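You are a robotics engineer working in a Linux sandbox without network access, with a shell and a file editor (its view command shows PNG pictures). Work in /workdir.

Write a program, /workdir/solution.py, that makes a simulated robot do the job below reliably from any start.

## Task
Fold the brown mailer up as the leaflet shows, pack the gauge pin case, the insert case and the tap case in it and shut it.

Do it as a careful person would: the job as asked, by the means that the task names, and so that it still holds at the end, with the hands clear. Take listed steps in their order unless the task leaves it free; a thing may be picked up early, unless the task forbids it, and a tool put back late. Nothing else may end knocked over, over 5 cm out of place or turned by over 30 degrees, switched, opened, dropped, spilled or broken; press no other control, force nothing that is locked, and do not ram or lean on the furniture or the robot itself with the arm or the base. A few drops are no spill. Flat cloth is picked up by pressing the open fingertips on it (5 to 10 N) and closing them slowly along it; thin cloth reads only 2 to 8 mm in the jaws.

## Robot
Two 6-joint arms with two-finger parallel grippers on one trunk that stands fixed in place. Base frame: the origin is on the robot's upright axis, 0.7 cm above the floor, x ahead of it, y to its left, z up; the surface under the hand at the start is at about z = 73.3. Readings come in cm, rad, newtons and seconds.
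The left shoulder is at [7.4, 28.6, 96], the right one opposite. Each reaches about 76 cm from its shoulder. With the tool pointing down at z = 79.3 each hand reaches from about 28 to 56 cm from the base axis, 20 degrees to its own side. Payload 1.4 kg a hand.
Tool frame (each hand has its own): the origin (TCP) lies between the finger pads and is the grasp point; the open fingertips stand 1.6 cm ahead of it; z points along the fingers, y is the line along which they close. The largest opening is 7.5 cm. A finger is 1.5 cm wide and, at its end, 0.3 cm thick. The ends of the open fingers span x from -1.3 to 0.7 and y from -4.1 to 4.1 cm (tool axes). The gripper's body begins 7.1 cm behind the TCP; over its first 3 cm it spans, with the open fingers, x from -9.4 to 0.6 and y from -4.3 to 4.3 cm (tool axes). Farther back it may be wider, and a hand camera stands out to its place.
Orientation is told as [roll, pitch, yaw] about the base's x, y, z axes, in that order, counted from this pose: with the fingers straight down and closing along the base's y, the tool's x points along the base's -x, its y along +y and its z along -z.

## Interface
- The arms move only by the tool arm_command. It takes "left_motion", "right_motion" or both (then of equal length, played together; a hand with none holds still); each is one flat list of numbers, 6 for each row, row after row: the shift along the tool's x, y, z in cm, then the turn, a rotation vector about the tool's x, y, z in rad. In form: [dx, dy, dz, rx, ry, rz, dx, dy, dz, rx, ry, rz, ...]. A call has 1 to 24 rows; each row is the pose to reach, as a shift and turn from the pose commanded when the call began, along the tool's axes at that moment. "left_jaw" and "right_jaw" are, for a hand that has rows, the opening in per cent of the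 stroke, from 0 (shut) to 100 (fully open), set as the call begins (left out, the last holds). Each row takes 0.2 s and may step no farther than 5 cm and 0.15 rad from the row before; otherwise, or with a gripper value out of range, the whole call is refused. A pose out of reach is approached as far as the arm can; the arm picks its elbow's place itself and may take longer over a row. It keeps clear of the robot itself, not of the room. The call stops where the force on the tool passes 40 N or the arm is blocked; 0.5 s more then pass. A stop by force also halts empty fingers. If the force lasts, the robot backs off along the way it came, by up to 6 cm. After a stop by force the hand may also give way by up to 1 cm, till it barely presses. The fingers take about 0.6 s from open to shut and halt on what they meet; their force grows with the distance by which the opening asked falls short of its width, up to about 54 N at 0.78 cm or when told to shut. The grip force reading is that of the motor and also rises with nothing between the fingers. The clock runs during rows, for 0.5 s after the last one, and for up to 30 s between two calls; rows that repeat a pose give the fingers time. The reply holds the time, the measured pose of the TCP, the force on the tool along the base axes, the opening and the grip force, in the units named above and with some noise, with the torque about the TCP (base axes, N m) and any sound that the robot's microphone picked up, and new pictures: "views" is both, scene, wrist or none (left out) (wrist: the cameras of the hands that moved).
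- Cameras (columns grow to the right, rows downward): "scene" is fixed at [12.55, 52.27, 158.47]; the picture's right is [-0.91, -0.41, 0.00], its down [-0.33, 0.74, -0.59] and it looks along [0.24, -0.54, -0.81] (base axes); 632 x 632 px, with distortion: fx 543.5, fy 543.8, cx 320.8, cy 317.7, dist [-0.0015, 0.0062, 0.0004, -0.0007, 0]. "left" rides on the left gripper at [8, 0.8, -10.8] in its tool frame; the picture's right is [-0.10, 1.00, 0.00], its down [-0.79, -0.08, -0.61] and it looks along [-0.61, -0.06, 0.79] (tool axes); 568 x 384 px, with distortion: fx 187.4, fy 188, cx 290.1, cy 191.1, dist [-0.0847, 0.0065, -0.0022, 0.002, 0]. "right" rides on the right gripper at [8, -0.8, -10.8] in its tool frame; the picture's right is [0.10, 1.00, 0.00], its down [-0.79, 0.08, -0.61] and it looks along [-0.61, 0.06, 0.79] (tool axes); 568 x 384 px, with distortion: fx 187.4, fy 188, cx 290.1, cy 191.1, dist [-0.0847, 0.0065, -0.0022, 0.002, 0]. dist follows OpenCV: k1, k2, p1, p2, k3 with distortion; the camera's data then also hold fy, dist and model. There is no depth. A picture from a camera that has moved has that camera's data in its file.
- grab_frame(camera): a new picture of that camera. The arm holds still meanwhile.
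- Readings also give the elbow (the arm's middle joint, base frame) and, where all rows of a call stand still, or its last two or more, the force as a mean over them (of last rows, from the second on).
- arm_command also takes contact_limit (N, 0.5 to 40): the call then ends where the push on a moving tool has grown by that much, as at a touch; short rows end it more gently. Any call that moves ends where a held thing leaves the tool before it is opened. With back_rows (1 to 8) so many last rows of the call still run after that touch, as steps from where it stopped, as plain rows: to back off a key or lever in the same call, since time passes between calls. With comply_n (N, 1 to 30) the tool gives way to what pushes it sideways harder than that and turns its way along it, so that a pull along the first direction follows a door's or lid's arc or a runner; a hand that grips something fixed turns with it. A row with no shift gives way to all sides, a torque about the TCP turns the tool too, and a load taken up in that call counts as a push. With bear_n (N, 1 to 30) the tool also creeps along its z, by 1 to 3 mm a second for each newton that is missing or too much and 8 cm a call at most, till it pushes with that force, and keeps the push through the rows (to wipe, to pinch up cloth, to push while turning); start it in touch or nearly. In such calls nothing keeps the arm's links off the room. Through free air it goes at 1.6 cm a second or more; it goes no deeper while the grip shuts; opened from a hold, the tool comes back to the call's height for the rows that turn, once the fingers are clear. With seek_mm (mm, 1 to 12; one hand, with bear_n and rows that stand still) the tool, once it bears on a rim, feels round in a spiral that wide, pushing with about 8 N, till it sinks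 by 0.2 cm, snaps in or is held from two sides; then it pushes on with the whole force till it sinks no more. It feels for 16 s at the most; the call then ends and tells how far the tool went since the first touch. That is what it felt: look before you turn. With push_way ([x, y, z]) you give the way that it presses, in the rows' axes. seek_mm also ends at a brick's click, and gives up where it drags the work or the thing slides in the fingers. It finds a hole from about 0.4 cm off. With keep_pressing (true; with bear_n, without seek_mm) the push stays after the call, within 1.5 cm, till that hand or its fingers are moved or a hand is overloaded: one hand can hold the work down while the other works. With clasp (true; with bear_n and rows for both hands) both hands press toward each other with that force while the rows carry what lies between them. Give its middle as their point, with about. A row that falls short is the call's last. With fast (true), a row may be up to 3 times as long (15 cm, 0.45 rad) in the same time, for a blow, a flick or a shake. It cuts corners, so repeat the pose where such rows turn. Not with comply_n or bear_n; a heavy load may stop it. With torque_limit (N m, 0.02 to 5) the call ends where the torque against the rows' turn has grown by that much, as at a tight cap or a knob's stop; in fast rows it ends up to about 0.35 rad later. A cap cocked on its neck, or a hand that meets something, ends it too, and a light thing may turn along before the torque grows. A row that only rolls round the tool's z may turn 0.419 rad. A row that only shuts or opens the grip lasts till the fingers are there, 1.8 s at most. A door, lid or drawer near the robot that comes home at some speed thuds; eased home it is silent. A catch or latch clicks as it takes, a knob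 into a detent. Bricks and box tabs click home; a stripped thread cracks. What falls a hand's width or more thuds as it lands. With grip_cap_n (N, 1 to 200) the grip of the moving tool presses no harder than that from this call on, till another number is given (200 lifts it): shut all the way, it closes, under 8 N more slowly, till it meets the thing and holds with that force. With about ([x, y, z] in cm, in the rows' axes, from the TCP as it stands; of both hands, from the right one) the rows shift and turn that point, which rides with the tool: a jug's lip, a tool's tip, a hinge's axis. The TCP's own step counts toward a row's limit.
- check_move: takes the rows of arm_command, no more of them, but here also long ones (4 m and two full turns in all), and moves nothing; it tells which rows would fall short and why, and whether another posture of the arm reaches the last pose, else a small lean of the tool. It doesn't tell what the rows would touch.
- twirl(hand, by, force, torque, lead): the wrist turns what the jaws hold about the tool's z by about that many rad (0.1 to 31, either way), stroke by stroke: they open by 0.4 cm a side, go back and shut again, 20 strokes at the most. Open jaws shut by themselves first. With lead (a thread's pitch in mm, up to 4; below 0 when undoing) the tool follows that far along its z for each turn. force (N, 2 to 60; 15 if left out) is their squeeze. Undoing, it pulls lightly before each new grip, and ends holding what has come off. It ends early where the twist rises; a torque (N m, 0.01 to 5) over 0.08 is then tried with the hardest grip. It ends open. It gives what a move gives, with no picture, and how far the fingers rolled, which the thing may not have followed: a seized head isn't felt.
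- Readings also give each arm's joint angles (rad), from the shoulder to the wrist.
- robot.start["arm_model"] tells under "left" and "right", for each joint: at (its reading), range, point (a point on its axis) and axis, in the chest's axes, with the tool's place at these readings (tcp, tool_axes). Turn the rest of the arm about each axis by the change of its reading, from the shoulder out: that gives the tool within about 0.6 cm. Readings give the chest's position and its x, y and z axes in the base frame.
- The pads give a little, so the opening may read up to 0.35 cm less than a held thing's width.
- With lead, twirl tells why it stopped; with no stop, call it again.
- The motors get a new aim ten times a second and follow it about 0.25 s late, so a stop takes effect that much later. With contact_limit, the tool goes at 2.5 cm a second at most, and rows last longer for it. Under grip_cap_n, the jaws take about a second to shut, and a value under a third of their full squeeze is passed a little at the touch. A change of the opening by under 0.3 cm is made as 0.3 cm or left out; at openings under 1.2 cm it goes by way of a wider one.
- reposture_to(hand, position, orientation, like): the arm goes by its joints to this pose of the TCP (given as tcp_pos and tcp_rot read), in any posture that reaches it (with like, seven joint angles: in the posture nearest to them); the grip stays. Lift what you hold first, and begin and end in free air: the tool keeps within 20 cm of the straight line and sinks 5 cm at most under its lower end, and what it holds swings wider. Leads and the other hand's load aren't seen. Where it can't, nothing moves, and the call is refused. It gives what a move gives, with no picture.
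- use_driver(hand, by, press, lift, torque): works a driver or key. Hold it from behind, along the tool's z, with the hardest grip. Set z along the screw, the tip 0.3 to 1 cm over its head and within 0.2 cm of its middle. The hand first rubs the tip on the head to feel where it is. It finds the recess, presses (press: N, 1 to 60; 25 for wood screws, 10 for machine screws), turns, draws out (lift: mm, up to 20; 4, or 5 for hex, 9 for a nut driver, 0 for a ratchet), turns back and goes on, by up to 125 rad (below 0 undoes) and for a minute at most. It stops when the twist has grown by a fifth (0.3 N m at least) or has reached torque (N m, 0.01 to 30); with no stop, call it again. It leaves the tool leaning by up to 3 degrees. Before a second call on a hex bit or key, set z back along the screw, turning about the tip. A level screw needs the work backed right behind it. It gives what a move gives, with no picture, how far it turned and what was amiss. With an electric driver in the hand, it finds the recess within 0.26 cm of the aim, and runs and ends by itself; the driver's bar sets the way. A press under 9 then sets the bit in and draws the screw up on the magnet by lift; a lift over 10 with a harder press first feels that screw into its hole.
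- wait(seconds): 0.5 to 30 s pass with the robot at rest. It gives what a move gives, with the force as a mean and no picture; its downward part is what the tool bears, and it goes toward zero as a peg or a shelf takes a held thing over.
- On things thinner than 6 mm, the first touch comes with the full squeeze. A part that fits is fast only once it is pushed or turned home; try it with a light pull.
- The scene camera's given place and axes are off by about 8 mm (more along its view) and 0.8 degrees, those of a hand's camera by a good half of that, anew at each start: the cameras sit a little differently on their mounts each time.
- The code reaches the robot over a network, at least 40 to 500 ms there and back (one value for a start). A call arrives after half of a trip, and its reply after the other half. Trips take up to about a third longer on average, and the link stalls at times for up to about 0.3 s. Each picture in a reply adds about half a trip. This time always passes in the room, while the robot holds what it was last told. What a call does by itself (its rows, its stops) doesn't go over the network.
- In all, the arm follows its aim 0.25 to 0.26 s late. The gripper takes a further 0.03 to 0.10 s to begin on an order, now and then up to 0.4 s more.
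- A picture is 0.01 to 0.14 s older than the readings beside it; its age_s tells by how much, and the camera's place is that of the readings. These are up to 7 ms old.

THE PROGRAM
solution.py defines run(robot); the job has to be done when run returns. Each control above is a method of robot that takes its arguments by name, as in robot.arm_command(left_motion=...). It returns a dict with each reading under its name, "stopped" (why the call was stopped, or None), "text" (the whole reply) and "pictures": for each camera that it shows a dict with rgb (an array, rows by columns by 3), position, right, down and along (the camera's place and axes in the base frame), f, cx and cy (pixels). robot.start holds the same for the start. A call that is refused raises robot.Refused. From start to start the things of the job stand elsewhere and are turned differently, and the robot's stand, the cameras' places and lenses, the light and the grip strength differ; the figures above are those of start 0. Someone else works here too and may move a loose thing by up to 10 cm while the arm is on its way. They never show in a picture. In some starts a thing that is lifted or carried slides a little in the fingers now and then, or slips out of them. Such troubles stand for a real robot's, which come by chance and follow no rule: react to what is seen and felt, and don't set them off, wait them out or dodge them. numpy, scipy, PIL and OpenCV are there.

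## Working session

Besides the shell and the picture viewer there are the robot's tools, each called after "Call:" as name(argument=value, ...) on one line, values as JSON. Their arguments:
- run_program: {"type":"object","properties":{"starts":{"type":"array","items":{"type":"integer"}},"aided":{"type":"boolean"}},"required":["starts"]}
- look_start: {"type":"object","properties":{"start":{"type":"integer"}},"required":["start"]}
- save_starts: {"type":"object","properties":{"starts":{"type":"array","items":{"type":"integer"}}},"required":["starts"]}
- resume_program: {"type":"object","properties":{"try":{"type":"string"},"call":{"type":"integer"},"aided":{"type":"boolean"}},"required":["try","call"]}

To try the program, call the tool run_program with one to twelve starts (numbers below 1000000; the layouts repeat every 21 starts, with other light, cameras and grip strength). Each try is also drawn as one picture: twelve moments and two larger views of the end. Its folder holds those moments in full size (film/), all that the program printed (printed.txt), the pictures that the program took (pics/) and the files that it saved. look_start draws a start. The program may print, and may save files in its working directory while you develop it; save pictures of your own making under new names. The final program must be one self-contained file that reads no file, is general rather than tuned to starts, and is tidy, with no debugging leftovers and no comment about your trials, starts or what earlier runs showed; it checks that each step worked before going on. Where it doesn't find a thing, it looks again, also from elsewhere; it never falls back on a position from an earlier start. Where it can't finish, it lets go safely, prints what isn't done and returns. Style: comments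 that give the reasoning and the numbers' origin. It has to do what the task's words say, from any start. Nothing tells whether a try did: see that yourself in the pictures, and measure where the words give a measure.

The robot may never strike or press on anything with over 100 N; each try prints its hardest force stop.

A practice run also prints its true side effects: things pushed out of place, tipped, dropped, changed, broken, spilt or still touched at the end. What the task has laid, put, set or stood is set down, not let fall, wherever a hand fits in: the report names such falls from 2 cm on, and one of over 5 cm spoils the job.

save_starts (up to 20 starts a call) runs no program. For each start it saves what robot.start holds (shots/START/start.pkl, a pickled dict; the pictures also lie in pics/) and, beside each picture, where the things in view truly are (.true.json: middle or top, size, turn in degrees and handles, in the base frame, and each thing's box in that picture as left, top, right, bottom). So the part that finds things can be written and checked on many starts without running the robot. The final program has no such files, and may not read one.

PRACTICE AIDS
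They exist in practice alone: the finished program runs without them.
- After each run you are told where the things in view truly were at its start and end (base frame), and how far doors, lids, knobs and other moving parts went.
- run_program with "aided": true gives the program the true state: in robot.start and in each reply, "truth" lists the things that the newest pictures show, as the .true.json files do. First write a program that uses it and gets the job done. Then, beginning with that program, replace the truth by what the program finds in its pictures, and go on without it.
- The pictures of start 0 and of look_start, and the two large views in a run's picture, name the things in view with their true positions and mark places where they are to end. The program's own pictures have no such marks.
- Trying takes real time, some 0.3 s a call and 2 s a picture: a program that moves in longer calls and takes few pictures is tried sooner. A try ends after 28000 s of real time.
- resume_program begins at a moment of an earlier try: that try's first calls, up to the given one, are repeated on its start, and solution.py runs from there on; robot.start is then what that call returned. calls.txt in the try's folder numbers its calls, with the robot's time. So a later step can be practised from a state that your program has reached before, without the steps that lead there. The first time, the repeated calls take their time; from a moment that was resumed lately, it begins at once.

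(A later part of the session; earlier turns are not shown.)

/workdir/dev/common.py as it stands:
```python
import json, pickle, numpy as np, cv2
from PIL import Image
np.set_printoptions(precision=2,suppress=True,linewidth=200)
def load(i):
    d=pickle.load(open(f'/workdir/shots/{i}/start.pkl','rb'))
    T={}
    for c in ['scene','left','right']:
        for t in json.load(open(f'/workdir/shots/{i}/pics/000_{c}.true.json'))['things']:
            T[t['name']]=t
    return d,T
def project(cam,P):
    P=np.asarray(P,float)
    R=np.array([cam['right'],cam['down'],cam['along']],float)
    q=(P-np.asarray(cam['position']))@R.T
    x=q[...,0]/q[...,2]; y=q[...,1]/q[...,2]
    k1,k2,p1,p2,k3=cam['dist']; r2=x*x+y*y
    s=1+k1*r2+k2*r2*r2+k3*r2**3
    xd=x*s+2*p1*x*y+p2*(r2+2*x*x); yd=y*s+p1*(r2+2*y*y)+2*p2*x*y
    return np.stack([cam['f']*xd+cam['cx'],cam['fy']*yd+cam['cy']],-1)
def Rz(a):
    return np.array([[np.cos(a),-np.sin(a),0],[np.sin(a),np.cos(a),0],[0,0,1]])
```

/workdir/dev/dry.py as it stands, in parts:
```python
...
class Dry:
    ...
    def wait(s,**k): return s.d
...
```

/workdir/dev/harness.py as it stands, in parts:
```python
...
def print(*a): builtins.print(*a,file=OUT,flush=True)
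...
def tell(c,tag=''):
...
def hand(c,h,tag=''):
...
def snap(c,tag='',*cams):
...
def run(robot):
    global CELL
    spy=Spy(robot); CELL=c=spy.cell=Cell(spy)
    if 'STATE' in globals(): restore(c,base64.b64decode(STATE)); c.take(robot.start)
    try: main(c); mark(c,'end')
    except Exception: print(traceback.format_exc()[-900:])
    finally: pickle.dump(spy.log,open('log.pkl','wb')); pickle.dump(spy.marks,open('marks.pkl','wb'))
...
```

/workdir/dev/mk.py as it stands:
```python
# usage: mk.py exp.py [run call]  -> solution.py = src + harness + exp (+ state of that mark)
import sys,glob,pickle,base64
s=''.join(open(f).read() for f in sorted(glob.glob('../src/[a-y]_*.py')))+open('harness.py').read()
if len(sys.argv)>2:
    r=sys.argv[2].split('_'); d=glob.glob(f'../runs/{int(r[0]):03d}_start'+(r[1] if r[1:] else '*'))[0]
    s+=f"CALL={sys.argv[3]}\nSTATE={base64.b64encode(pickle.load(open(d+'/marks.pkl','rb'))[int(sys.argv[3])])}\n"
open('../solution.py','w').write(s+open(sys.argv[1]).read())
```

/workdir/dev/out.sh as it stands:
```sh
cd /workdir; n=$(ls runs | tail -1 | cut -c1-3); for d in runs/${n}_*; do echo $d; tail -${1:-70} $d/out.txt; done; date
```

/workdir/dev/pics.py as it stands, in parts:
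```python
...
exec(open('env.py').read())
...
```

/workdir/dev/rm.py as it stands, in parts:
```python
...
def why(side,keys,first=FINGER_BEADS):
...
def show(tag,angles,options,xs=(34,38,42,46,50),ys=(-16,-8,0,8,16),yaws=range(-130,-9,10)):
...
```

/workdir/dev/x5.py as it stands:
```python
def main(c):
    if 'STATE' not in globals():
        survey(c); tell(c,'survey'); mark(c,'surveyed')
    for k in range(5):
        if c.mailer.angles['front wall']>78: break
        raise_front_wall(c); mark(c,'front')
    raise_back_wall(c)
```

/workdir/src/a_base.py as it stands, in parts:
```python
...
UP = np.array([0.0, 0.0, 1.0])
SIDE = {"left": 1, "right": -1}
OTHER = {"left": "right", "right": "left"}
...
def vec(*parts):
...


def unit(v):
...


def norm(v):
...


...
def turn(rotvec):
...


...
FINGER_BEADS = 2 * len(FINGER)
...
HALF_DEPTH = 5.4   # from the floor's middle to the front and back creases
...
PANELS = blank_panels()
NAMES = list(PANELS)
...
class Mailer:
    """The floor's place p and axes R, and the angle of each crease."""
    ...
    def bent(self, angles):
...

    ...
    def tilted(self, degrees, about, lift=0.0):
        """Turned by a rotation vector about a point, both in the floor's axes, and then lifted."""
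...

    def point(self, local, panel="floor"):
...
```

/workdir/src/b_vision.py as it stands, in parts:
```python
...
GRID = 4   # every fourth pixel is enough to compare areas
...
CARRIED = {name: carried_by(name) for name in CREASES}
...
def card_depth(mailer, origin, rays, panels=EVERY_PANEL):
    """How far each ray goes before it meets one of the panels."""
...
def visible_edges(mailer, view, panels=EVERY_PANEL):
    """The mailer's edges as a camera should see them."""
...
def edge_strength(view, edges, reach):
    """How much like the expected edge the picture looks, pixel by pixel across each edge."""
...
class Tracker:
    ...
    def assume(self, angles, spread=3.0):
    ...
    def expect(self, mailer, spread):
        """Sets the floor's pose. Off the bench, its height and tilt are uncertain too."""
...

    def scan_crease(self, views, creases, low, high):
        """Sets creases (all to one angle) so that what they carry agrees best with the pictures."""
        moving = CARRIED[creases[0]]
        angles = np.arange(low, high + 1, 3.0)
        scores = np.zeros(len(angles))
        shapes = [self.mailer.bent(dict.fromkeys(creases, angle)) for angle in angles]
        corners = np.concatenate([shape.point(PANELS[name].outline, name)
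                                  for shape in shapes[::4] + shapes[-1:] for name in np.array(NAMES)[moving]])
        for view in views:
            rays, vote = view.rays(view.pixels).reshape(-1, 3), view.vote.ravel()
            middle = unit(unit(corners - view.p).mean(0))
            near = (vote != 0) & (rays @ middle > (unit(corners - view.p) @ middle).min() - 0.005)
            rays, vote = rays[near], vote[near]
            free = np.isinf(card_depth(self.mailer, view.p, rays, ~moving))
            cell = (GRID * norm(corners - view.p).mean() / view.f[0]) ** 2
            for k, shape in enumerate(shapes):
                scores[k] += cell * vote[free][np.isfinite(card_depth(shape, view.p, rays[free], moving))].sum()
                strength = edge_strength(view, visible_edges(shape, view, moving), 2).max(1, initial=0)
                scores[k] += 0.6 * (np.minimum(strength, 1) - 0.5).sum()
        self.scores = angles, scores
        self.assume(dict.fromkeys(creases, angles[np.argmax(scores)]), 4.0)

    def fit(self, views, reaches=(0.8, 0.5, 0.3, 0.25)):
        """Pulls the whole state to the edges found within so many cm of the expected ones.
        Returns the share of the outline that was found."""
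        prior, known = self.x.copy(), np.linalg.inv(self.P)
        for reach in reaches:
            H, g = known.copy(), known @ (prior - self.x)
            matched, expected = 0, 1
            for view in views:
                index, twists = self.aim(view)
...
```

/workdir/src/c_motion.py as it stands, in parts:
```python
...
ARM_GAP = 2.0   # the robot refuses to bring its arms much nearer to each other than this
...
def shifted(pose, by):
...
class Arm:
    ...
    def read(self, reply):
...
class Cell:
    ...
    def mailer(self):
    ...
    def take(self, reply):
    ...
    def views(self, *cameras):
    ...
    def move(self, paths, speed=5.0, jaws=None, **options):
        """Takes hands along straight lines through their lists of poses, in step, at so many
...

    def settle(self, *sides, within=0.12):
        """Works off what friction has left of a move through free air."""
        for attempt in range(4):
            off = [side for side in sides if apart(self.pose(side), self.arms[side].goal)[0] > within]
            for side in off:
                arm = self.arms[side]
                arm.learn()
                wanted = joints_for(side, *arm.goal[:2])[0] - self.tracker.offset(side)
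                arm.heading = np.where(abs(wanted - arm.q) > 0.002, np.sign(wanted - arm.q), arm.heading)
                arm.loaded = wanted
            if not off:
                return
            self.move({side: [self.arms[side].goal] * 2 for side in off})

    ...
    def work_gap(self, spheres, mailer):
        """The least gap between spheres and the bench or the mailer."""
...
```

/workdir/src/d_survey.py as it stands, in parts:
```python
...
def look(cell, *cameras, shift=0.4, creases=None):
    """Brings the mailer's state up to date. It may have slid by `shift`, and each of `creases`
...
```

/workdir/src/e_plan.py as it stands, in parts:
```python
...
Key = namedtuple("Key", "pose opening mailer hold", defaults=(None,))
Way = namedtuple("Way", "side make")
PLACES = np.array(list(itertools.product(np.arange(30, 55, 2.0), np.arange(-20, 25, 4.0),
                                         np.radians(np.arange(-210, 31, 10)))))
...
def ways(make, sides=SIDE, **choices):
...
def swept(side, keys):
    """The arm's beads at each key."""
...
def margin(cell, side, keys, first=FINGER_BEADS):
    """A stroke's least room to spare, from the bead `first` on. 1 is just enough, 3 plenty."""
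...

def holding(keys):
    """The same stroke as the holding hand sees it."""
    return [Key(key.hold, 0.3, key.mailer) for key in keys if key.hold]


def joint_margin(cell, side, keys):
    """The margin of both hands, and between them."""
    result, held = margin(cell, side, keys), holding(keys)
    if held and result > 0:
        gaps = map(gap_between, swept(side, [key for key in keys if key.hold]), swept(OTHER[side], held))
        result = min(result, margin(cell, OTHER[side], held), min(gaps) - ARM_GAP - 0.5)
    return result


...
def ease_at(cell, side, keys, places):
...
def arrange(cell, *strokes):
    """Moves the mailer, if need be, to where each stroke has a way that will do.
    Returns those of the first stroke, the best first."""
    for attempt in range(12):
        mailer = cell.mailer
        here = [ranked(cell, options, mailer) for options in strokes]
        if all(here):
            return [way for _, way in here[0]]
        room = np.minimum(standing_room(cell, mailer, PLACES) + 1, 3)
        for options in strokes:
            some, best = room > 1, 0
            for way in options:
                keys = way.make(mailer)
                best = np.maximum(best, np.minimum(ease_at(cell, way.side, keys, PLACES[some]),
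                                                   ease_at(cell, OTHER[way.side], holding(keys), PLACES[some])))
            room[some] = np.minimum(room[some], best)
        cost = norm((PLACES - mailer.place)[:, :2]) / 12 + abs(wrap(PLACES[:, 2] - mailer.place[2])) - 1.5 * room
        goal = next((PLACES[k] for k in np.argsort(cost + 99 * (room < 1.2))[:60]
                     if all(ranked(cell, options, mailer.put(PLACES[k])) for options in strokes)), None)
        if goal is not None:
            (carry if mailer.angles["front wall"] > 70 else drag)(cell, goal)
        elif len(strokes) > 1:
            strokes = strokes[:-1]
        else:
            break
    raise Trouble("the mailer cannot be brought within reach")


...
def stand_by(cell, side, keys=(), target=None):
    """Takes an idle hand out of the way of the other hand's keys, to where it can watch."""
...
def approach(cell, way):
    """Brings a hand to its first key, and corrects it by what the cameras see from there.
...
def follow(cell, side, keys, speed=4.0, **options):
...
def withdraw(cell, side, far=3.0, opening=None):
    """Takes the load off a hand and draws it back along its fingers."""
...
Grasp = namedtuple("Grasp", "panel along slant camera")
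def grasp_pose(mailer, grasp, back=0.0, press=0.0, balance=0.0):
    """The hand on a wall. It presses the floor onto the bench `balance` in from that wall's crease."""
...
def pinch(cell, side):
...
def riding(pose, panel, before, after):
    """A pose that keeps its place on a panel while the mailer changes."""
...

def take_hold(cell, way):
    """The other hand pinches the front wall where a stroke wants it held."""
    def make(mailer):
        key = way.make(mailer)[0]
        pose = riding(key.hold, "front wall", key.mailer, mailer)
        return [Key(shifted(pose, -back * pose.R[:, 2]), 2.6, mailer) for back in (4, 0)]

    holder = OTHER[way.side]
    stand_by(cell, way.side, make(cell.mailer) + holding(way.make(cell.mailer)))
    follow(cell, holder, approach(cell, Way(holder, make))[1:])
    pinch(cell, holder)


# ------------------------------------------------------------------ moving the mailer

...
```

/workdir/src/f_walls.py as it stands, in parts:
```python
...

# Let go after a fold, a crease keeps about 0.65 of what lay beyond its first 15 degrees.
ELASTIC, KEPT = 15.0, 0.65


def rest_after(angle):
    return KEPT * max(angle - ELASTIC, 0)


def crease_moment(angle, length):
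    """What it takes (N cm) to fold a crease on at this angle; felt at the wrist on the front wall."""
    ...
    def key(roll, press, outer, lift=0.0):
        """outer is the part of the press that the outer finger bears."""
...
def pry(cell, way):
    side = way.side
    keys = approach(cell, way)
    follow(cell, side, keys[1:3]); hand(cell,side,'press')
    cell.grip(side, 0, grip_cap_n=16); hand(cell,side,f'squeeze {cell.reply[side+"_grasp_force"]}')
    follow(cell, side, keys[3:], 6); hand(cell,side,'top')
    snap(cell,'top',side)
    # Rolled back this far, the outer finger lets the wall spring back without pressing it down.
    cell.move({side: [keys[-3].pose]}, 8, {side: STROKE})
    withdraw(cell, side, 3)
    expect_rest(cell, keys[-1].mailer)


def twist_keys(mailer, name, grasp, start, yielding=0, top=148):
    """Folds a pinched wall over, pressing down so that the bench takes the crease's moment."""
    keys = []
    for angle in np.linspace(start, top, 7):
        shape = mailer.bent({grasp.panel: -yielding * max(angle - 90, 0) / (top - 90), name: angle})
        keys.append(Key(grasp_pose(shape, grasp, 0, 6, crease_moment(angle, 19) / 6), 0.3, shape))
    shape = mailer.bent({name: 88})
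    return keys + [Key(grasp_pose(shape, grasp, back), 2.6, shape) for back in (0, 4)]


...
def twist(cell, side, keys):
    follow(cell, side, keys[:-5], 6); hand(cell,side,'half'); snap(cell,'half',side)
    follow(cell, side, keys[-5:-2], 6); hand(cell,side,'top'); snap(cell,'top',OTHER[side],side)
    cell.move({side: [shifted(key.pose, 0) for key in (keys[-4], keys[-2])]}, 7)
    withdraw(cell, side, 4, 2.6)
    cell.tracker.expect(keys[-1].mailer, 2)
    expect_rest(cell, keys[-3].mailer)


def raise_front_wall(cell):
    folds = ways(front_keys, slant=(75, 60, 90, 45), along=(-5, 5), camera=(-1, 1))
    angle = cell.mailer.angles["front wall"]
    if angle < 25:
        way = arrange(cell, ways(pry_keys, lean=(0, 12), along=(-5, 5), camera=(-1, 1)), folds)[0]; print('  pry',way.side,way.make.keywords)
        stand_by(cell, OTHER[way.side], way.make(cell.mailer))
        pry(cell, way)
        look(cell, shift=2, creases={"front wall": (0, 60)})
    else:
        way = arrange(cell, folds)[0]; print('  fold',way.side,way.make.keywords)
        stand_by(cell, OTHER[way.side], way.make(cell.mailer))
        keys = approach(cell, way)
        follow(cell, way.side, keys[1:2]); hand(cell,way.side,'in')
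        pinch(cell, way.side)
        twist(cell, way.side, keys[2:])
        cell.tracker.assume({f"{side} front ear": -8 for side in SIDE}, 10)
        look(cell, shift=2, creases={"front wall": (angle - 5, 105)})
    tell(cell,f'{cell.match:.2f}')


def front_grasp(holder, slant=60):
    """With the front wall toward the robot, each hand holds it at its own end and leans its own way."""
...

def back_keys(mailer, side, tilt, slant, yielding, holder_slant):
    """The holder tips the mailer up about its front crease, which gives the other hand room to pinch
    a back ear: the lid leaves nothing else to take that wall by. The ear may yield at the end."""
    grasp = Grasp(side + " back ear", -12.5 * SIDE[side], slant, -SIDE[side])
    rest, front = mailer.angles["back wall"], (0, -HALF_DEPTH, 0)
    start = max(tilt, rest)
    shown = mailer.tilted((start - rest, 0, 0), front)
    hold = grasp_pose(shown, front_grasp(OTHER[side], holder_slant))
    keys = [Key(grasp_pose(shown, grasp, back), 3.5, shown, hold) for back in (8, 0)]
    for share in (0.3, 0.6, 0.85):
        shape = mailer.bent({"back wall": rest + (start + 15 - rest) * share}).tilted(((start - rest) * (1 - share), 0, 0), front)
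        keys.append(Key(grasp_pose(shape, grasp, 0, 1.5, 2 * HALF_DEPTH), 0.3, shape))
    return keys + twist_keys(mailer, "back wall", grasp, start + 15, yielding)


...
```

```bash
cd /workdir
python - <<'E'
v=open('src/b_vision.py').read()
a=v.index('    def scan_crease('); b=v.index('    def fit(')
v=v[:a]+'''    def likeliest(self, views, shapes, moving):
        """Of shapes that differ in the moving panels, the one that agrees best with the pictures."""
        scores = np.zeros(len(shapes))
        corners = np.concatenate([shape.point(PANELS[name].outline, name)
                                  for shape in shapes[::4] + shapes[-1:] for name in np.array(NAMES)[moving]])
        for view in views:
            rays, vote = view.rays(view.pixels).reshape(-1, 3), view.vote.ravel()
            middle = unit(unit(corners - view.p).mean(0))
            near = (vote != 0) & (rays @ middle > (unit(corners - view.p) @ middle).min() - 0.005)
            rays, vote = rays[near], vote[near]
            free = np.isinf(card_depth(self.mailer, view.p, rays, ~moving))
            cell = (GRID * norm(corners - view.p).mean() / view.f[0]) ** 2
            for k, shape in enumerate(shapes):
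                scores[k] += cell * vote[free][np.isfinite(card_depth(shape, view.p, rays[free], moving))].sum()
                strength = edge_strength(view, visible_edges(shape, view, moving), 2).max(1, initial=0)
                scores[k] += 0.6 * (np.minimum(strength, 1) - 0.5).sum()
        self.scores = scores
        return shapes[np.argmax(scores)]

    def scan_crease(self, views, creases, low, high):
        """Sets creases, all to the one angle that suits the pictures best."""
        shapes = [self.mailer.bent(dict.fromkeys(creases, angle)) for angle in np.arange(low, high + 1, 3.0)]
        best = self.likeliest(views, shapes, CARRIED[creases[0]])
        self.assume({name: best.angles[name] for name in creases}, 4.0)

'''+v[b:]
open('src/b_vision.py','w').write(v)

f=open('src/f_walls.py').read()
f=f.replace('''# Let go after a fold, a crease keeps about 0.65 of what lay beyond its first 15 degrees.
ELASTIC, KEPT = 15.0, 0.65


def rest_after(angle):
    return KEPT * max(angle - ELASTIC, 0)
''','''# A crease that is held folded for DWELL seconds keeps about 0.65 of what lay beyond its first
# 15 degrees. So a wall stays upright only after a fold to some 150 degrees.
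ELASTIC, KEPT, DWELL = 15.0, 0.65, 15.0


def rest_after(angle):
    return KEPT * max(angle - ELASTIC, 0)
''')
f=f.replace("    snap(cell,'top',side)\n    # Rolled","    cell.wait(DWELL); snap(cell,'top',side)\n    # Rolled")
f=f.replace("yielding=0, top=148","yielding=0, top=154")
f=f.replace('''    follow(cell, side, keys[:-5], 6); hand(cell,side,'half'); snap(cell,'half',side)
    follow(cell, side, keys[-5:-2], 6); hand(cell,side,'top'); snap(cell,'top',OTHER[side],side)
''','''    follow(cell, side, keys[:-2], 6)
    cell.wait(DWELL); hand(cell,side,'top'); snap(cell,'top',OTHER[side],side)
''')
f=f.replace("grasp_pose(shape, grasp, 0, 6, crease_moment(angle, 19) / 6)","grasp_pose(shape, grasp, 0, 8, crease_moment(angle, 19) / 6)")
a=f.index('def back_keys')
f=f[:a]+'''FRONT_CREASE = vec(0, -HALF_DEPTH, 0)
SAG = 35.0   # by so much the front crease opens under the weight of the rest of the blank


def tipped(mailer, tilt, lift=0.0, **angles):
    return mailer.bent({name + " wall": angle for name, angle in angles.items()}).tilted((tilt, 0, 0), FRONT_CREASE, lift)


def back_keys(mailer, side, tilt, yielding, holder_slant):
    """The holder lifts the mailer by its front wall, which gives the other hand room to pinch a back
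    ear: the lid leaves nothing else to take that wall by. The ear may yield at the end."""
    grasp = Grasp(side + " back ear", -12.5 * SIDE[side], 42, -SIDE[side])
    held, rest = front_grasp(OTHER[side], holder_slant), mailer.angles["back wall"]
    shown = tipped(mailer, tilt - rest, 5, front=mailer.angles["front wall"] - SAG)
    down = tipped(mailer, 45 - rest, front=min(85 - rest, mailer.angles["front wall"]))
    keys = [Key(grasp_pose(shape, grasp, back), opening, shape, grasp_pose(shape, held))
            for shape, back, opening in ((shown, 8, 3.5), (shown, 0, 3.5), (down, 0, 0.3))]
    for share in (0.3, 0.6, 0.85):
        shape = tipped(mailer, (45 - rest) * (1 - share), back=rest + (60 - rest) * share)
        keys.append(Key(grasp_pose(shape, grasp, 0, 1.5, 2 * HALF_DEPTH), 0.3, shape))
    return keys + twist_keys(mailer, "back wall", grasp, 60, yielding)


def back_ways():
    return [way for side in SIDE for way in ways(partial(back_keys, side=side), [side], yielding=(30, 45), tilt=(25, 35),
                                                 holder_slant=(60, 45))]


def hold_up(cell, holder, key):
    """Lifts the mailer into the key's pose, making up for how far its front crease truly sags."""
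    follow(cell, holder, holding([key]))
    cell.tracker.expect(key.mailer, 0.5)
    cell.tracker.assume({"front wall": key.mailer.angles["front wall"]})
    shapes = [tipped(key.mailer, more, front=key.mailer.angles["front wall"] + more) for more in range(-36, 25, 3)]
    hanging = cell.tracker.likeliest(cell.views(), shapes, ~CARRIED["front wall"]); tell(cell,f"hanging {hanging.angles['front wall']:.0f}")
    pose = riding(key.hold, "floor", hanging, key.mailer)
    low = min(cell.work_gap(swept(holder, [Key(pose, 0, None)])[0][FINGER_BEADS:], key.mailer) - 0.5, 0)
    follow(cell, holder, [Key(shifted(pose, -low * UP), 0, None)])
    cell.tracker.expect(tipped(key.mailer, 0, -low), 0.5)
    cell.tracker.assume({name: hanging.angles[name] for name in ("front wall", "back wall", "lid")}, 4)


def raise_back_wall(cell):
    way = arrange(cell, back_ways())[0]; print('  back',way.side,way.make.keywords)
    side, holder = way.side, OTHER[way.side]
    take_hold(cell, way)
    keys = way.make(cell.mailer)
    hold_up(cell, holder, keys[0]); hand(cell,holder,'tipped')
    look(cell, shift=1.5); tell(cell,f'tipped {cell.match:.2f}')
    reach = approach(cell, Way(side, lambda mailer: [
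        Key(riding(key.pose, side + " back ear", key.mailer, mailer), key.opening, mailer) for key in keys[:2]]))
    tell(cell,f'near {cell.match:.2f}')
    follow(cell, side, reach[1:]); hand(cell,side,'in')
    pinch(cell, side)
    cell.move({side: [keys[2].pose], holder: [keys[2].hold]})
    cell.tracker.expect(keys[2].mailer, 1)
    cell.tracker.assume({"front wall": keys[3].mailer.angles["front wall"]})
    withdraw(cell, holder, 4, 2.6)
    stand_by(cell, holder, keys); snap(cell,'alone',holder,side)
    twist(cell, side, keys[3:])
    cell.tracker.assume({f"{side} back ear": -8 for side in SIDE}, 10)
    cell.tracker.assume({"lid": 0}, 6)
    look(cell, shift=2, creases={"back wall": (40, 105)})
    tell(cell,f'{cell.match:.2f}')
'''
open('src/f_walls.py','w').write(f)
c=open('src/c_motion.py').read()
c=c.replace('''    def settle(self''','''    def wait(self, seconds):
        self.take(self.robot.wait(seconds=seconds))

    def settle(self''')
open('src/c_motion.py','w').write(c)
E
cd dev && cat > t.py <<'E'
exec(open('rm.py').read())
show('back',{'front wall':86},[w for w in back_ways() if w.side=='left'])
E
python t.py; sed -i 's/>78: break/>76: break/' x5.py; python mk.py x5.py 25_3 51; python dry.py 3; tail -12 ../tmp/out.txt | cut -c1-150
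```

```text
back
        |               |               |               |               |        
 34 .............   .............   .............   .............   .............
 38 .............   .............   .............   .............   .............
 42 .............   .......0.....   ........1....   .........1...   .............
 46 .............   .............   ........0....   .........0...   .............
 50 .............   .......0.....   ........0....   .............   .............
    take_hold(cell, way)
    ~~~~~~~~~^^^^^^^^^^^
  File "solution.py", line 1321, in take_hold
    follow(cell, holder, approach(cell, Way(holder, make))[1:])
                         ~~~~~~~~^^^^^^^^^^^^^^^^^^^^^^^^^
  File "solution.py", line 1262, in approach
    cell.travel(way.side, keys[0].pose, keys[0].opening)
    ~~~~~~~~~~~^^^^^^^^^^^^^^^^^^^^^^^^^^^^^^^^^^^^^^^^^
  File "solution.py", line 921, in travel
    raise Trouble(f"the {side} hand cannot reach {goal.p.round()}")
sol.Trouble: the left hand cannot reach [48.  4. 81.]
```

```bash
cd /workdir/dev && cat > t.py <<'E'
exec(open('rm.py').read())
A={'front wall':86}
for pl in ((42,0,-70),(42,0,-30),(38,0,-50)):
  m=Mailer(vec(pl[0],pl[1],74.15),turn(np.radians(pl[2])*UP),A)
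  k=back_keys(m,'left',25,30,60); print(pl)
  why('left',k[:4]+k[-4:-2]); why('right',holding(k)[1:]); print([round(g,1) for g in map(gap_between, swept('left',k[:2]), swept('right',holding(k)))])
E
python t.py
```

```text
(42, 0, -70)
 room [-0.82 -0.62  0.38  0.49  0.41  0.34] ease -8.161150540696715
   [ -7.  88.  14. 135.  31. -79.] 6.7 41 left lid wing 5.1
   [  1.  89.  14. 124.  24. -68.] 0.5 41 left lid wing 5.0
   [  4.  49.  80.  66.  29. -54.] 0.5 41 left lid wing 11.7
   [  4.  50.  81.  60.  31. -54.] 0.5 41 left lid wing 11.6
   [ 25.  26. 152. -44.  75. -80.] 1.0 41 left lid wing 6.2
   [ 32.  32. 156. -59.  87. -90.] 1.0 37 left lid wing 2.5
 room [-0.1   0.28] ease -1.0303600128739077
   [ 36.  41. 166. -94.  75. -83.] 4.5 38 front wall -2.3
   [ 34.  36. 159. -69.  71. -81.] 3.9 42 bench 0.5
[np.float64(30.0), np.float64(23.6)]
(42, 0, -30)
 room [0.26 0.42 0.35 0.35 0.52 0.67] ease -1.616188856085702
   [-17.  15. 143.  10.  17.  -6.] 8.1 41 left lid wing 1.5
   [ -0.  24. 150. -44.  26.  34.] 0.5 41 left lid wing 4.2
   [ 12.  10. 155. -35.  47.  23.] 0.5 41 left lid wing 2.6
   [ 11.  13. 155. -35.  49.  18.] 0.5 41 left lid wing 3.2
   [ 59.  25. 145. -25. 127. -25.] 1.0 41 left lid wing 0.8
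   [ 64.  33. 136. -14. 136. -31.] 1.0 37 left lid wing -0.6
 room [-0.69 -0.59] ease -6.858489213147543
   [   6.   37.  123.   11.   23. -157.] 4.5 38 front wall 13.5
   [  10.   41.  117.   17.   34. -152.] 3.9 42 bench 12.9
[np.float64(31.6), np.float64(23.6)]
(38, 0, -50)
 room [0.18 0.25 0.5  0.54 0.23 0.29] ease -3.1265322076958872
   [-15.  43. 100.  78.  22. -62.] 8.1 41 left lid wing 9.0
   [ -3.  35. 116.  35.  17. -25.] 0.5 41 left lid wing 9.1
   [  4.  18. 135.   6.  30. -12.] 0.5 41 left lid wing 6.5
   [  4.  20. 135.   3.  33. -16.] 0.5 41 left lid wing 7.5
   [ 50.  22. 162. -50. 108. -50.] 1.0 41 left lid wing 0.4
   [ 59.  29. 159. -50. 122. -58.] 1.0 37 left lid wing -2.1
 room [0.18 0.18] ease -0.16745304384797421
   [  18.   34.  164.  -72.   41. -105.] 4.5 38 front wall 0.8
   [  20.   31.  156.  -46.   46. -108.] 3.9 42 bench 4.2
[np.float64(31.6), np.float64(23.6)]
```

```bash
cd /workdir && python - <<'E'
f=open('src/f_walls.py').read()
f=f.replace("def back_keys(mailer, side, tilt, yielding, holder_slant):","def back_keys(mailer, side, tilt, yielding, held):")
f=f.replace('''    held, rest = front_grasp(OTHER[side], holder_slant), mailer.angles["back wall"]''','''    rest = mailer.angles["back wall"]''')
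a=f.index('def back_ways'); b=f.index('def hold_up')
f=f[:a]+'''def back_ways():
    return [way for side, s in SIDE.items() for way in ways(
        partial(back_keys, side=side), [side], yielding=(30, 45), tilt=(25, 35),
        held=[Grasp("front wall", 3.0 * s, slant, camera) for slant in (60, 80) for camera in (-s, s)])]


'''+f[b:]
open('src/f_walls.py','w').write(f)
E
cd dev && cat > t.py <<'E'
exec(open('rm.py').read())
kw=dict(xs=(38,42,46,50,54),ys=(-8,0,8,16,24),yaws=range(-90,31,10))
show('back',{'front wall':86},[w for w in back_ways() if w.side=='left'],**kw)
show('front',{'front wall':33},ways(front_keys, slant=(75, 60, 90, 45), along=(-5, 5), camera=(-1, 1)),**kw)
E
python t.py
```

```text
back
    |               |               |               |               |            
 38 .............   .............   .............   .............   .............
 42 .....1.......   ....11.......   .....1.......   .............   .............
 46 ....111......   ....011......   .....11......   ......1......   .............
 50 ...011110....   ....11110....   .....1110....   ......110....   .......10....
 54 ....11111....   ....011111...   .....11111...   ......1111...   .......111...
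front
    |               |               |               |               |            
 38 ..........112   ...........12   ......10....1   ......111....   ......12110..
 42 .........0122   .....1....012   .....11....01   .....1211...0   .....112110..
 46 .........0121   ....0100..012   ....01110..01   .....1121...0   .....01221...
 50 ....110..0121   ....1110..011   ....01110..01   .....11210..0   ......1221...
 54 ....000..0111   .....110..011   .....1110..00   .....01110..0   ......11110..
```

```bash
cd /workdir && python - <<'E'
f=open('src/e_plan.py').read()
f=f.replace('''def holding(keys):
    """The same stroke as the holding hand sees it."""
    return [Key(key.hold, 0.3, key.mailer) for key in keys if key.hold]
''','''def holding(keys):
    """The same stroke as the holding hand sees it."""
    return [Key(key.hold, 0.3, key.mailer) for key in keys if key.hold]


def working(keys):
    return [key for key in keys if key.pose]
''')
f=f.replace('''    result, held = margin(cell, side, keys), holding(keys)
    if held and result > 0:
        gaps = map(gap_between, swept(side, [key for key in keys if key.hold]), swept(OTHER[side], held))
        result = min(result, margin(cell, OTHER[side], held), min(gaps) - ARM_GAP - 0.5)
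''','''    result, both = margin(cell, side, working(keys)), [key for key in working(keys) if key.hold]
    if both and result > 0:
        gaps = map(gap_between, swept(side, both), swept(OTHER[side], holding(both)))
        result = min(result, margin(cell, OTHER[side], holding(keys)), min(gaps) - ARM_GAP - 0.5)
''')
f=f.replace("ease_at(cell, way.side, keys, PLACES[some])","ease_at(cell, way.side, working(keys), PLACES[some])")
a=f.index('def take_hold'); b=f.index('# ------------------------------------------------------------------ moving the mailer')
f=f[:a]+'''def hold_keys(mailer, grasp):
    """The first two keys of a two-handed stroke: the holder comes down on the front wall."""
    return [Key(None, 0, mailer, grasp_pose(mailer, grasp, back)) for back in (4, 0)]


def take_hold(cell, way):
    """The other hand pinches the front wall. Returns the way that is left for the working hand."""
    holder = OTHER[way.side]
    stand_by(cell, way.side, holding(way.make(cell.mailer)))
    keys = approach(cell, Way(holder, lambda mailer: [key._replace(opening=2.6) for key in holding(way.make(mailer))]))
    follow(cell, holder, keys[1:2])
    pinch(cell, holder)
    return Way(way.side, lambda mailer: working(way.make(mailer)))


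'''+f[b:]
open('src/e_plan.py','w').write(f)
f=open('src/f_walls.py').read()
f=f.replace('''    return keys + twist_keys(mailer, "back wall", grasp, 60, yielding)''','''    return hold_keys(mailer, held) + keys + twist_keys(mailer, "back wall", grasp, 60, yielding)''')
f=f.replace('''    take_hold(cell, way)
    keys = way.make(cell.mailer)
''','''    keys = take_hold(cell, way).make(cell.mailer)
''')
open('src/f_walls.py','w').write(f)
E
cd dev; python mk.py x5.py 25_3 51; python dry.py 3; tail -12 ../tmp/out.txt | cut -c1-150
```

```text
== MARK 73 front t 31.200000000000006 cpu 2
  back right {'side': 'right', 'yielding': 30, 'tilt': 35, 'held': Grasp(panel='front wall', along=-3.0, slant=80, camera=-1)}
  >> 86 hanging 56 [46.1 -3.9 82.5] -133 | None None FW=56/nan? RFE=-6/nan? LFE=-6/nan?
    87 l tipped at [-2.9 -8.5  2. ] err [ 0.1 -1.2 -0.8] [-2. -0.  0.] F [ 1.  0. -1.] T [ 5.  2. -1.] w 0.26
  >> 90 tipped 0.92 [46.1 -3.8 82.6] -133 | None None FW=58/nan? RFE=-6/nan? LFE=-6/nan?
  >> 96 near 0.85 [46.2 -4.1 82.6] -133 | None None FW=57/nan? RFE=-6/nan? LFE=-6/nan?
    97 r in at [12.5  9.1  0.3] err [-0.   0.3  0.2] [ 0.  0. -0.] F [ 0. -0. -0.] T [-0.  1.  4.] w 3.4999999999999996
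  >> 106 alone [45.7 -3.5 78.2] -133 | None None FW=91/nan? RFE=-6/nan? LFE=-6/nan?
    109 r top at [14.7 -0.5 -5.7] err [ 2.6 -3.1 -1.7] [-3. -6.  7.] F [ 0. -0. -0.] T [-0.  2.  4.] w 0.26
  >> 111 top [45.7 -3.5 78.2] -133 | None None FW=91/nan? RFE=-6/nan? LFE=-6/nan?
  >> 118 0.78 [47.  -4.7 74.4] -133 | None None FW=92/nan? BW=90/nan? RFE=-6/nan? RBE=-5/nan? LFE=-6/nan?
== MARK 118 end t 86.3 cpu 6
```

Call:
resume_program(try="025_start3", call=51, aided=true)

```text
start 3: the program ran to its end; ended at 156 s after 38 calls; force stops 0; side effects: lot mailer front is still touched; picture: runs/027_start3/film.png
truly, at the start (base frame, cm): brown mailer middle [42.0, 0.8, 74.2], turned -110.0 degrees; gauge pin case middle [44.8, -24.6, 74.9], turned -126.0 degrees; brown mailer inside top [42.4, 0.6, 74.4], turned -110.0 degrees; insert case middle [55.7, 45.8, 74.9], turned -39.0 degrees; tap case middle [61.0, -29.6, 74.9], turned -155.0 degrees; brown mailer front wall middle [34.2, 3.6, 74.2], turned to 0.0 degrees (shut 90.0, open 0.0); brown mailer left front ear middle [38.4, 14.7, 74.2], turned to -0.0 degrees (shut 90.0, open 0.0); brown mailer right front ear middle [30.3, -7.6, 74.2], turned to -0.0 degrees (shut 90.0, open 0.0); brown mailer left outer wall middle [46.4, 12.8, 74.2], turned to -0.0 degrees (shut 90.0, open 0.0); brown mailer left wall top middle [47.5, 15.8, 74.2], turned to 0.0 degrees (shut 90.0, open 0.0); brown mailer right outer wall middle [37.7, -11.2, 74.2], turned to -0.0 degrees (shut 90.0, open 0.0); brown mailer left inner wall middle [48.6, 18.8, 74.2], turned to 0.0 degrees (shut 90.0, open 0.0); brown mailer right wall top middle [36.6, -14.3, 74.2], turned to 0.0 degrees (shut 90.0, open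 0.0); brown mailer back wall middle [49.8, -2.1, 74.2], turned to -0.0 degrees (shut 90.0, open 0.0); brown mailer right inner wall middle [35.5, -17.2, 74.2], turned to 0.0 degrees (shut 90.0, open 0.0); brown mailer left back ear middle [53.7, 9.1, 74.2], turned to 0.0 degrees (shut 90.0, open 0.0)
truly, at the end (base frame, cm): brown mailer middle [46.2, -4.1, 80.3], turned -133.0 degrees; gauge pin case middle [44.5, -25.4, 74.9], turned -129.0 degrees; brown mailer inside top [46.4, -4.3, 80.6], turned -133.0 degrees; insert case middle [55.7, 45.8, 74.9], turned -39.0 degrees; tap case middle [61.0, -29.7, 74.9], turned -156.0 degrees; brown mailer front wall middle [40.7, 1.2, 79.1], turned to 44.5 degrees (shut 90.0, open 0.0); brown mailer left front ear middle [48.6, 9.8, 78.3], turned to -18.8 degrees (shut 90.0, open 0.0); brown mailer left outer wall middle [54.9, 5.2, 80.3], turned to 0.8 degrees (shut 90.0, open 0.0); brown mailer left wall top middle [57.2, 7.6, 80.3], turned to 0.0 degrees (shut 90.0, open 0.0); brown mailer right front ear middle [32.5, -7.2, 78.4], turned to -20.1 degrees (shut 90.0, open 0.0); brown mailer right back ear middle [43.5, -17.8, 83.7], turned to 0.1 degrees (shut 90.0, open 0.0); brown mailer left inner wall middle [59.3, 9.9, 80.3], turned to -0.0 degrees (shut 90.0, open 0.0); brown mailer back wall middle [51.8, -9.3, 83.7], turned to -0.5 degrees (shut 90.0, open 0.0); brown mailer right lid wing middle [49.8, -22.3, 87.0], turned to 0.0 degrees (shut 90.0, open 0.0); brown mailer right inner wall middle [33.0, -18.0, 80.5], turned to -0.0 degrees (shut 90.0, open 0.0); brown mailer right wall top middle [35.2, -15.7, 80.5], turned to -0.0 degrees (shut 90.0, open 0.0)
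truly, parts that move: brown mailer front wall turns from 90 (shut) to 0 (open) degrees: 0 at the start, 0 to 151 on the way, 44.5 at the end; brown mailer left front ear turns from 90 (shut) to 0 (open) degrees: -0 at the start, -39.2 to 0.1 on the way, -18.8 at the end; brown mailer right front ear turns from 90 (shut) to 0 (open) degrees: -0 at the start, -39.2 to -0 on the way, -20.1 at the end; brown mailer left outer wall turns from 90 (shut) to 0 (open) degrees: -0 at the start, -0 to 1 on the way, 0.8 at the end; brown mailer left wall top turns from 90 (shut) to 0 (open) degrees: 0 at the start, 0 to 0 on the way, 0 at the end; brown mailer right outer wall turns from 90 (shut) to 0 (open) degrees: -0 at the start, -0 to 0.9 on the way, 0.3 at the end; brown mailer left inner wall turns from 90 (shut) to 0 (open) degrees: 0 at the start, 0 to 0 on the way, -0 at the end; brown mailer right wall top turns from 90 (shut) to 0 (open) degrees: 0 at the start, 0 to 0 on the way, -0 at the end
```

```bash
sh /workdir/dev/out.sh
```

```text
runs/027_start3
  fold right {'slant': 60, 'along': -5, 'camera': 1}
    59 r in at [-4.9 -8.3  1.9] err [0.1 0.  0.2] [ 0. -0. -0.] F [5. 1. 3.] T [ 4. -2. -7.] w 2.14
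    63 r top at [-5.5 -2.1  1.2] err [-0.5  0.2 -0.3] [2. 1. 0.] F [ 4. -5. 10.] T [ 21. -23.   2.] w 0.25
  >> 65 top [46.9 -3.9 74.3] -133 | 47.8 -4.2 74.2 -133.0 0 FW=25/151 RFE=0/-39 LFE=-0/-39
  >> 72 0.95 [46.8 -3.9 74.3] -133 | 47.3 -4.3 74.2 -133.0 0 FW=88/88 RFE=-16/-20 LFE=-19/-20
== MARK 72 front t 131.3 cpu 1
  back right {'side': 'right', 'yielding': 30, 'tilt': 35, 'held': Grasp(panel='front wall', along=-3.0, slant=60, camera=-1)}
  >> 89 hanging 35 [46.1 -3.2 82.4] -133 | 46.2 -4.0 80.3 -133.0 24 FW=53/44 RFE=-18/-20 LFE=-19/-19
ld_up(cell, holder, keys[0]); hand(cell,holder,'tipped')
    ~~~~~~~^^^^^^^^^^^^^^^^^^^^^^^
  File "solution.py", line 1570, in hold_up
    follow(cell, holder, [Key(shifted(pose, -low * UP), 0, None)])
    ~~~~~~^^^^^^^^^^^^^^^^^^^^^^^^^^^^^^^^^^^^^^^^^^^^^^^^^^^^^^^^
  File "solution.py", line 1277, in follow
    if not cell.move({side: [key.pose for key in keys]}, speed, **options):
           ~~~~~~~~~^^^^^^^^^^^^^^^^^^^^^^^^^^^^^^^^^^^^^^^^^^^^^^^^^^^^^^
  File "solution.py", line 812, in move
    steps = {side: (aims[side][-1], self.arms[side].aim_for(between(a, b, share), self.tracker.offset(side)))
                                    ~~~~~~~~~~~~~~~~~~~~~~~^^^^^^^^^^^^^^^^^^^^^^^^^^^^^^^^^^^^^^^^^^^^^^^^^
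  File "solution.py", line 741, in aim_for
    raise Trouble(f"the {self.side} hand cannot reach {goal.p.round()}")
<run_path>.Trouble: the left hand cannot reach [42.  4. 80.]

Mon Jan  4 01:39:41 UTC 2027
```

```bash
cd /workdir && python - <<'E'
f=open('src/f_walls.py').read()
f=f.replace("SAG = 35.0   # by so much","SAG = 42.0   # by up to so much")
a=f.index('def hold_up'); b=f.index('def raise_back_wall')
f=f[:a]+'''def hold_up(cell, holder, key):
    """Lifts the mailer by its front wall, and sees how far the rest of it sags."""
    follow(cell, holder, holding([key]))
    cell.settle(holder, within=0.3); hand(cell,holder,'tipped')
    cell.tracker.expect(key.mailer, 0.5)
    cell.tracker.assume({"front wall": key.mailer.angles["front wall"]})
    shapes = [tipped(key.mailer, more, front=key.mailer.angles["front wall"] + more) for more in range(-30, 31, 3)]
    hanging = cell.tracker.likeliest(cell.views(), shapes, ~CARRIED["front wall"]); tell(cell,f"hanging {hanging.angles['front wall']:.0f}")
    cell.tracker.expect(hanging, 0.5)
    cell.tracker.assume({name: hanging.angles[name] for name in ("front wall", "back wall", "lid")}, 4)


'''+f[b:]
f=f.replace("    hold_up(cell, holder, keys[0]); hand(cell,holder,'tipped')","    hold_up(cell, holder, keys[0])")
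f=f.replace('front ear": -8 for','front ear": -15 for')
open('src/f_walls.py','w').write(f)
E
cd dev; python mk.py x5.py 27_3 72; sed -i 's/print(traceback.format_exc()\[-900:\])/print(*[l for l in traceback.format_exc().split("\\n") if l.strip()[:1] not in "~^"][-7:],sep="\\n")/' harness.py
```

```text
(no output)
```

Call:
resume_program(try="027_start3", call=72, aided=true)

```text
start 3: the program ran to its end; ended at 247 s after 74 calls; force stops 0; side effects: none; picture: runs/028_start3/film.png
truly, at the start (base frame, cm): brown mailer middle [42.0, 0.8, 74.2], turned -110.0 degrees; gauge pin case middle [44.8, -24.6, 74.9], turned -126.0 degrees; brown mailer inside top [42.4, 0.6, 74.4], turned -110.0 degrees; insert case middle [55.7, 45.8, 74.9], turned -39.0 degrees; tap case middle [61.0, -29.6, 74.9], turned -155.0 degrees; brown mailer front wall middle [34.2, 3.6, 74.2], turned to 0.0 degrees (shut 90.0, open 0.0); brown mailer left front ear middle [38.4, 14.7, 74.2], turned to -0.0 degrees (shut 90.0, open 0.0); brown mailer right front ear middle [30.3, -7.6, 74.2], turned to -0.0 degrees (shut 90.0, open 0.0); brown mailer left outer wall middle [46.4, 12.8, 74.2], turned to -0.0 degrees (shut 90.0, open 0.0); brown mailer left wall top middle [47.5, 15.8, 74.2], turned to 0.0 degrees (shut 90.0, open 0.0); brown mailer right outer wall middle [37.7, -11.2, 74.2], turned to -0.0 degrees (shut 90.0, open 0.0); brown mailer left inner wall middle [48.6, 18.8, 74.2], turned to 0.0 degrees (shut 90.0, open 0.0); brown mailer right wall top middle [36.6, -14.3, 74.2], turned to 0.0 degrees (shut 90.0, open 0.0); brown mailer back wall middle [49.8, -2.1, 74.2], turned to -0.0 degrees (shut 90.0, open 0.0); brown mailer right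 inner wall middle [35.5, -17.2, 74.2], turned to 0.0 degrees (shut 90.0, open 0.0); brown mailer left back ear middle [53.7, 9.1, 74.2], turned to 0.0 degrees (shut 90.0, open 0.0)
truly, at the end (base frame, cm): brown mailer middle [51.8, -5.0, 74.2], turned -167.0 degrees; gauge pin case middle [40.9, -25.7, 74.9], turned -97.0 degrees; brown mailer inside top [51.9, -5.3, 74.4], turned -167.0 degrees; insert case middle [55.7, 45.8, 74.9], turned -39.0 degrees; tap case middle [61.3, -30.4, 74.9], turned -158.0 degrees; brown mailer right back ear middle [41.6, -13.4, 77.0], turned to -9.4 degrees (shut 90.0, open 0.0); brown mailer right lid wing middle [42.7, -13.3, 85.3], turned to -5.3 degrees (shut 90.0, open 0.0); brown mailer right wall top middle [36.3, -8.6, 74.3], turned to 0.0 degrees (shut 90.0, open 0.0); brown mailer right inner wall middle [33.2, -9.3, 74.3], turned to -0.0 degrees (shut 90.0, open 0.0); brown mailer right outer wall middle [39.4, -7.8, 74.3], turned to 0.7 degrees (shut 90.0, open 0.0); brown mailer right front ear middle [38.9, -1.5, 76.9], turned to -14.4 degrees (shut 90.0, open 0.0); brown mailer lid middle [53.2, -10.7, 85.3], turned to -0.4 degrees (shut 90.0, open 0.0); brown mailer back wall middle [53.1, -10.3, 77.1], turned to 87.8 degrees (shut 90.0, open 0.0); brown mailer tuck flap middle [53.2, -11.0, 93.0], turned to 0.0 degrees (shut 90.0, open 0.0); brown mailer front wall middle [50.5, 0.6, 77.1], turned to 83.0 degrees (shut 90.0, open 0.0); brown mailer left lid wing middle [63.7, -8.2, 85.3], turned to 0.4 degrees (shut 90.0, open 0.0)
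truly, parts that move: brown mailer front wall turns from 90 (shut) to 0 (open) degrees: 0 at the start, 0 to 151 on the way, 83 at the end; brown mailer left front ear turns from 90 (shut) to 0 (open) degrees: -0 at the start, -39.2 to 0.1 on the way, -14.2 at the end; brown mailer right front ear turns from 90 (shut) to 0 (open) degrees: -0 at the start, -39.2 to -0 on the way, -14.4 at the end; brown mailer left outer wall turns from 90 (shut) to 0 (open) degrees: -0 at the start, -0 to 1 on the way, 0.6 at the end; brown mailer left wall top turns from 90 (shut) to 0 (open) degrees: 0 at the start, 0 to 0 on the way, -0 at the end; brown mailer right outer wall turns from 90 (shut) to 0 (open) degrees: -0 at the start, -0 to 1.1 on the way, 0.7 at the end; brown mailer left inner wall turns from 90 (shut) to 0 (open) degrees: 0 at the start, 0 to 0 on the way, -0 at the end; brown mailer right wall top turns from 90 (shut) to 0 (open) degrees: 0 at the start, 0 to 0 on the way, 0 at the end
```

```bash
sh /workdir/dev/out.sh
```

```text
runs/028_start3
  carry left {'slant': 75, 'along': 4, 'camera': 1} [  50.     -4.   -160.01] goal [  50.     -4.   -160.01]
    86 l carried at [-1.2 -4.3  3.5] err [-0.1  0.1  0.1] [ 0. -0.  2.] F [ 1. -8.  1.] T [-4. -3. 14.] w 0.25
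  >> 92 carried 0.91 [50.4 -3.7 74.2] -159 | 50.9 -4.1 74.2 -159.0 0 FW=88/88 RFE=-19/-20 LFE=-19/-20
  back right {'side': 'right', 'yielding': 30, 'tilt': 25, 'held': Grasp(panel='front wall', along=-3.0, slant=60, camera=1)}
    109 l tipped at [-2.9 -8.6  6.2] err [ 0.1 -0.   0. ] [ 0.  0. -0.] F [-1.  1. -6.] T [ 1. -4. -2.] w 0.25
  >> 112 hanging 49 [50.2 -3.2 81.6] -159 | 50.6 -3.5 81.8 -159.0 29 FW=46/50 RFE=-19/-20 LFE=-19/-20
  >> 115 tipped 0.84 [50.2 -3.2 81.8] -159 | 50.6 -3.5 81.8 -159.0 29 FW=48/50 RFE=-19/-20 LFE=-19/-20
  >> 123 near 0.82 [50.2 -3.3 81.7] -159 | 50.6 -3.5 81.8 -159.0 29 FW=48/50 RFE=-19/-20 LFE=-19/-20
    124 r in at [12.6  8.8 -0.2] err [ 0.1  0.  -0.2] [-0. -0.  0.] F [4. 3. 3.] T [-5.  5.  7.] w 3.46
  >> 134 alone [49.9 -2.2 78.1] -159 | 50.4 -2.4 78.3 -159.0 43 FW=88/83 RFE=-19/-10 LFE=-19/-14?
    137 r top at [11.2  1.8 -3.2] err [-0.9 -0.8  0.7] [-3.  1. -2.] F [2. 8. 6.] T [-66.  15. -30.] w 0.25
  >> 139 top [49.9 -2.2 78.1] -159 | 51.6 -2.6 74.4 -158.0 1 FW=88/83 BW=-0/148 RFE=-19/-14 RBE=0/-27 RLW=-0/-17 LFE=-19/-14? LBE=-0/-28
  >> 146 0.85 [51.4 -4.6 74.2] -167 | 51.8 -5.0 74.2 -167.0 0 FW=83/83 BW=86/88 RFE=-19/-14 RBE=-9/-9 RLW=-0/-5 LFE=-19/-14? LBE=-14/-28?
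== MARK 146 end t 247.1 cpu 5
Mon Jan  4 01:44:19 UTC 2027
```

```bash
cd /workdir/dev && python pics.py 28_3 3 0.75 123 133 138 144 145 146
```

```text
(no output)
```

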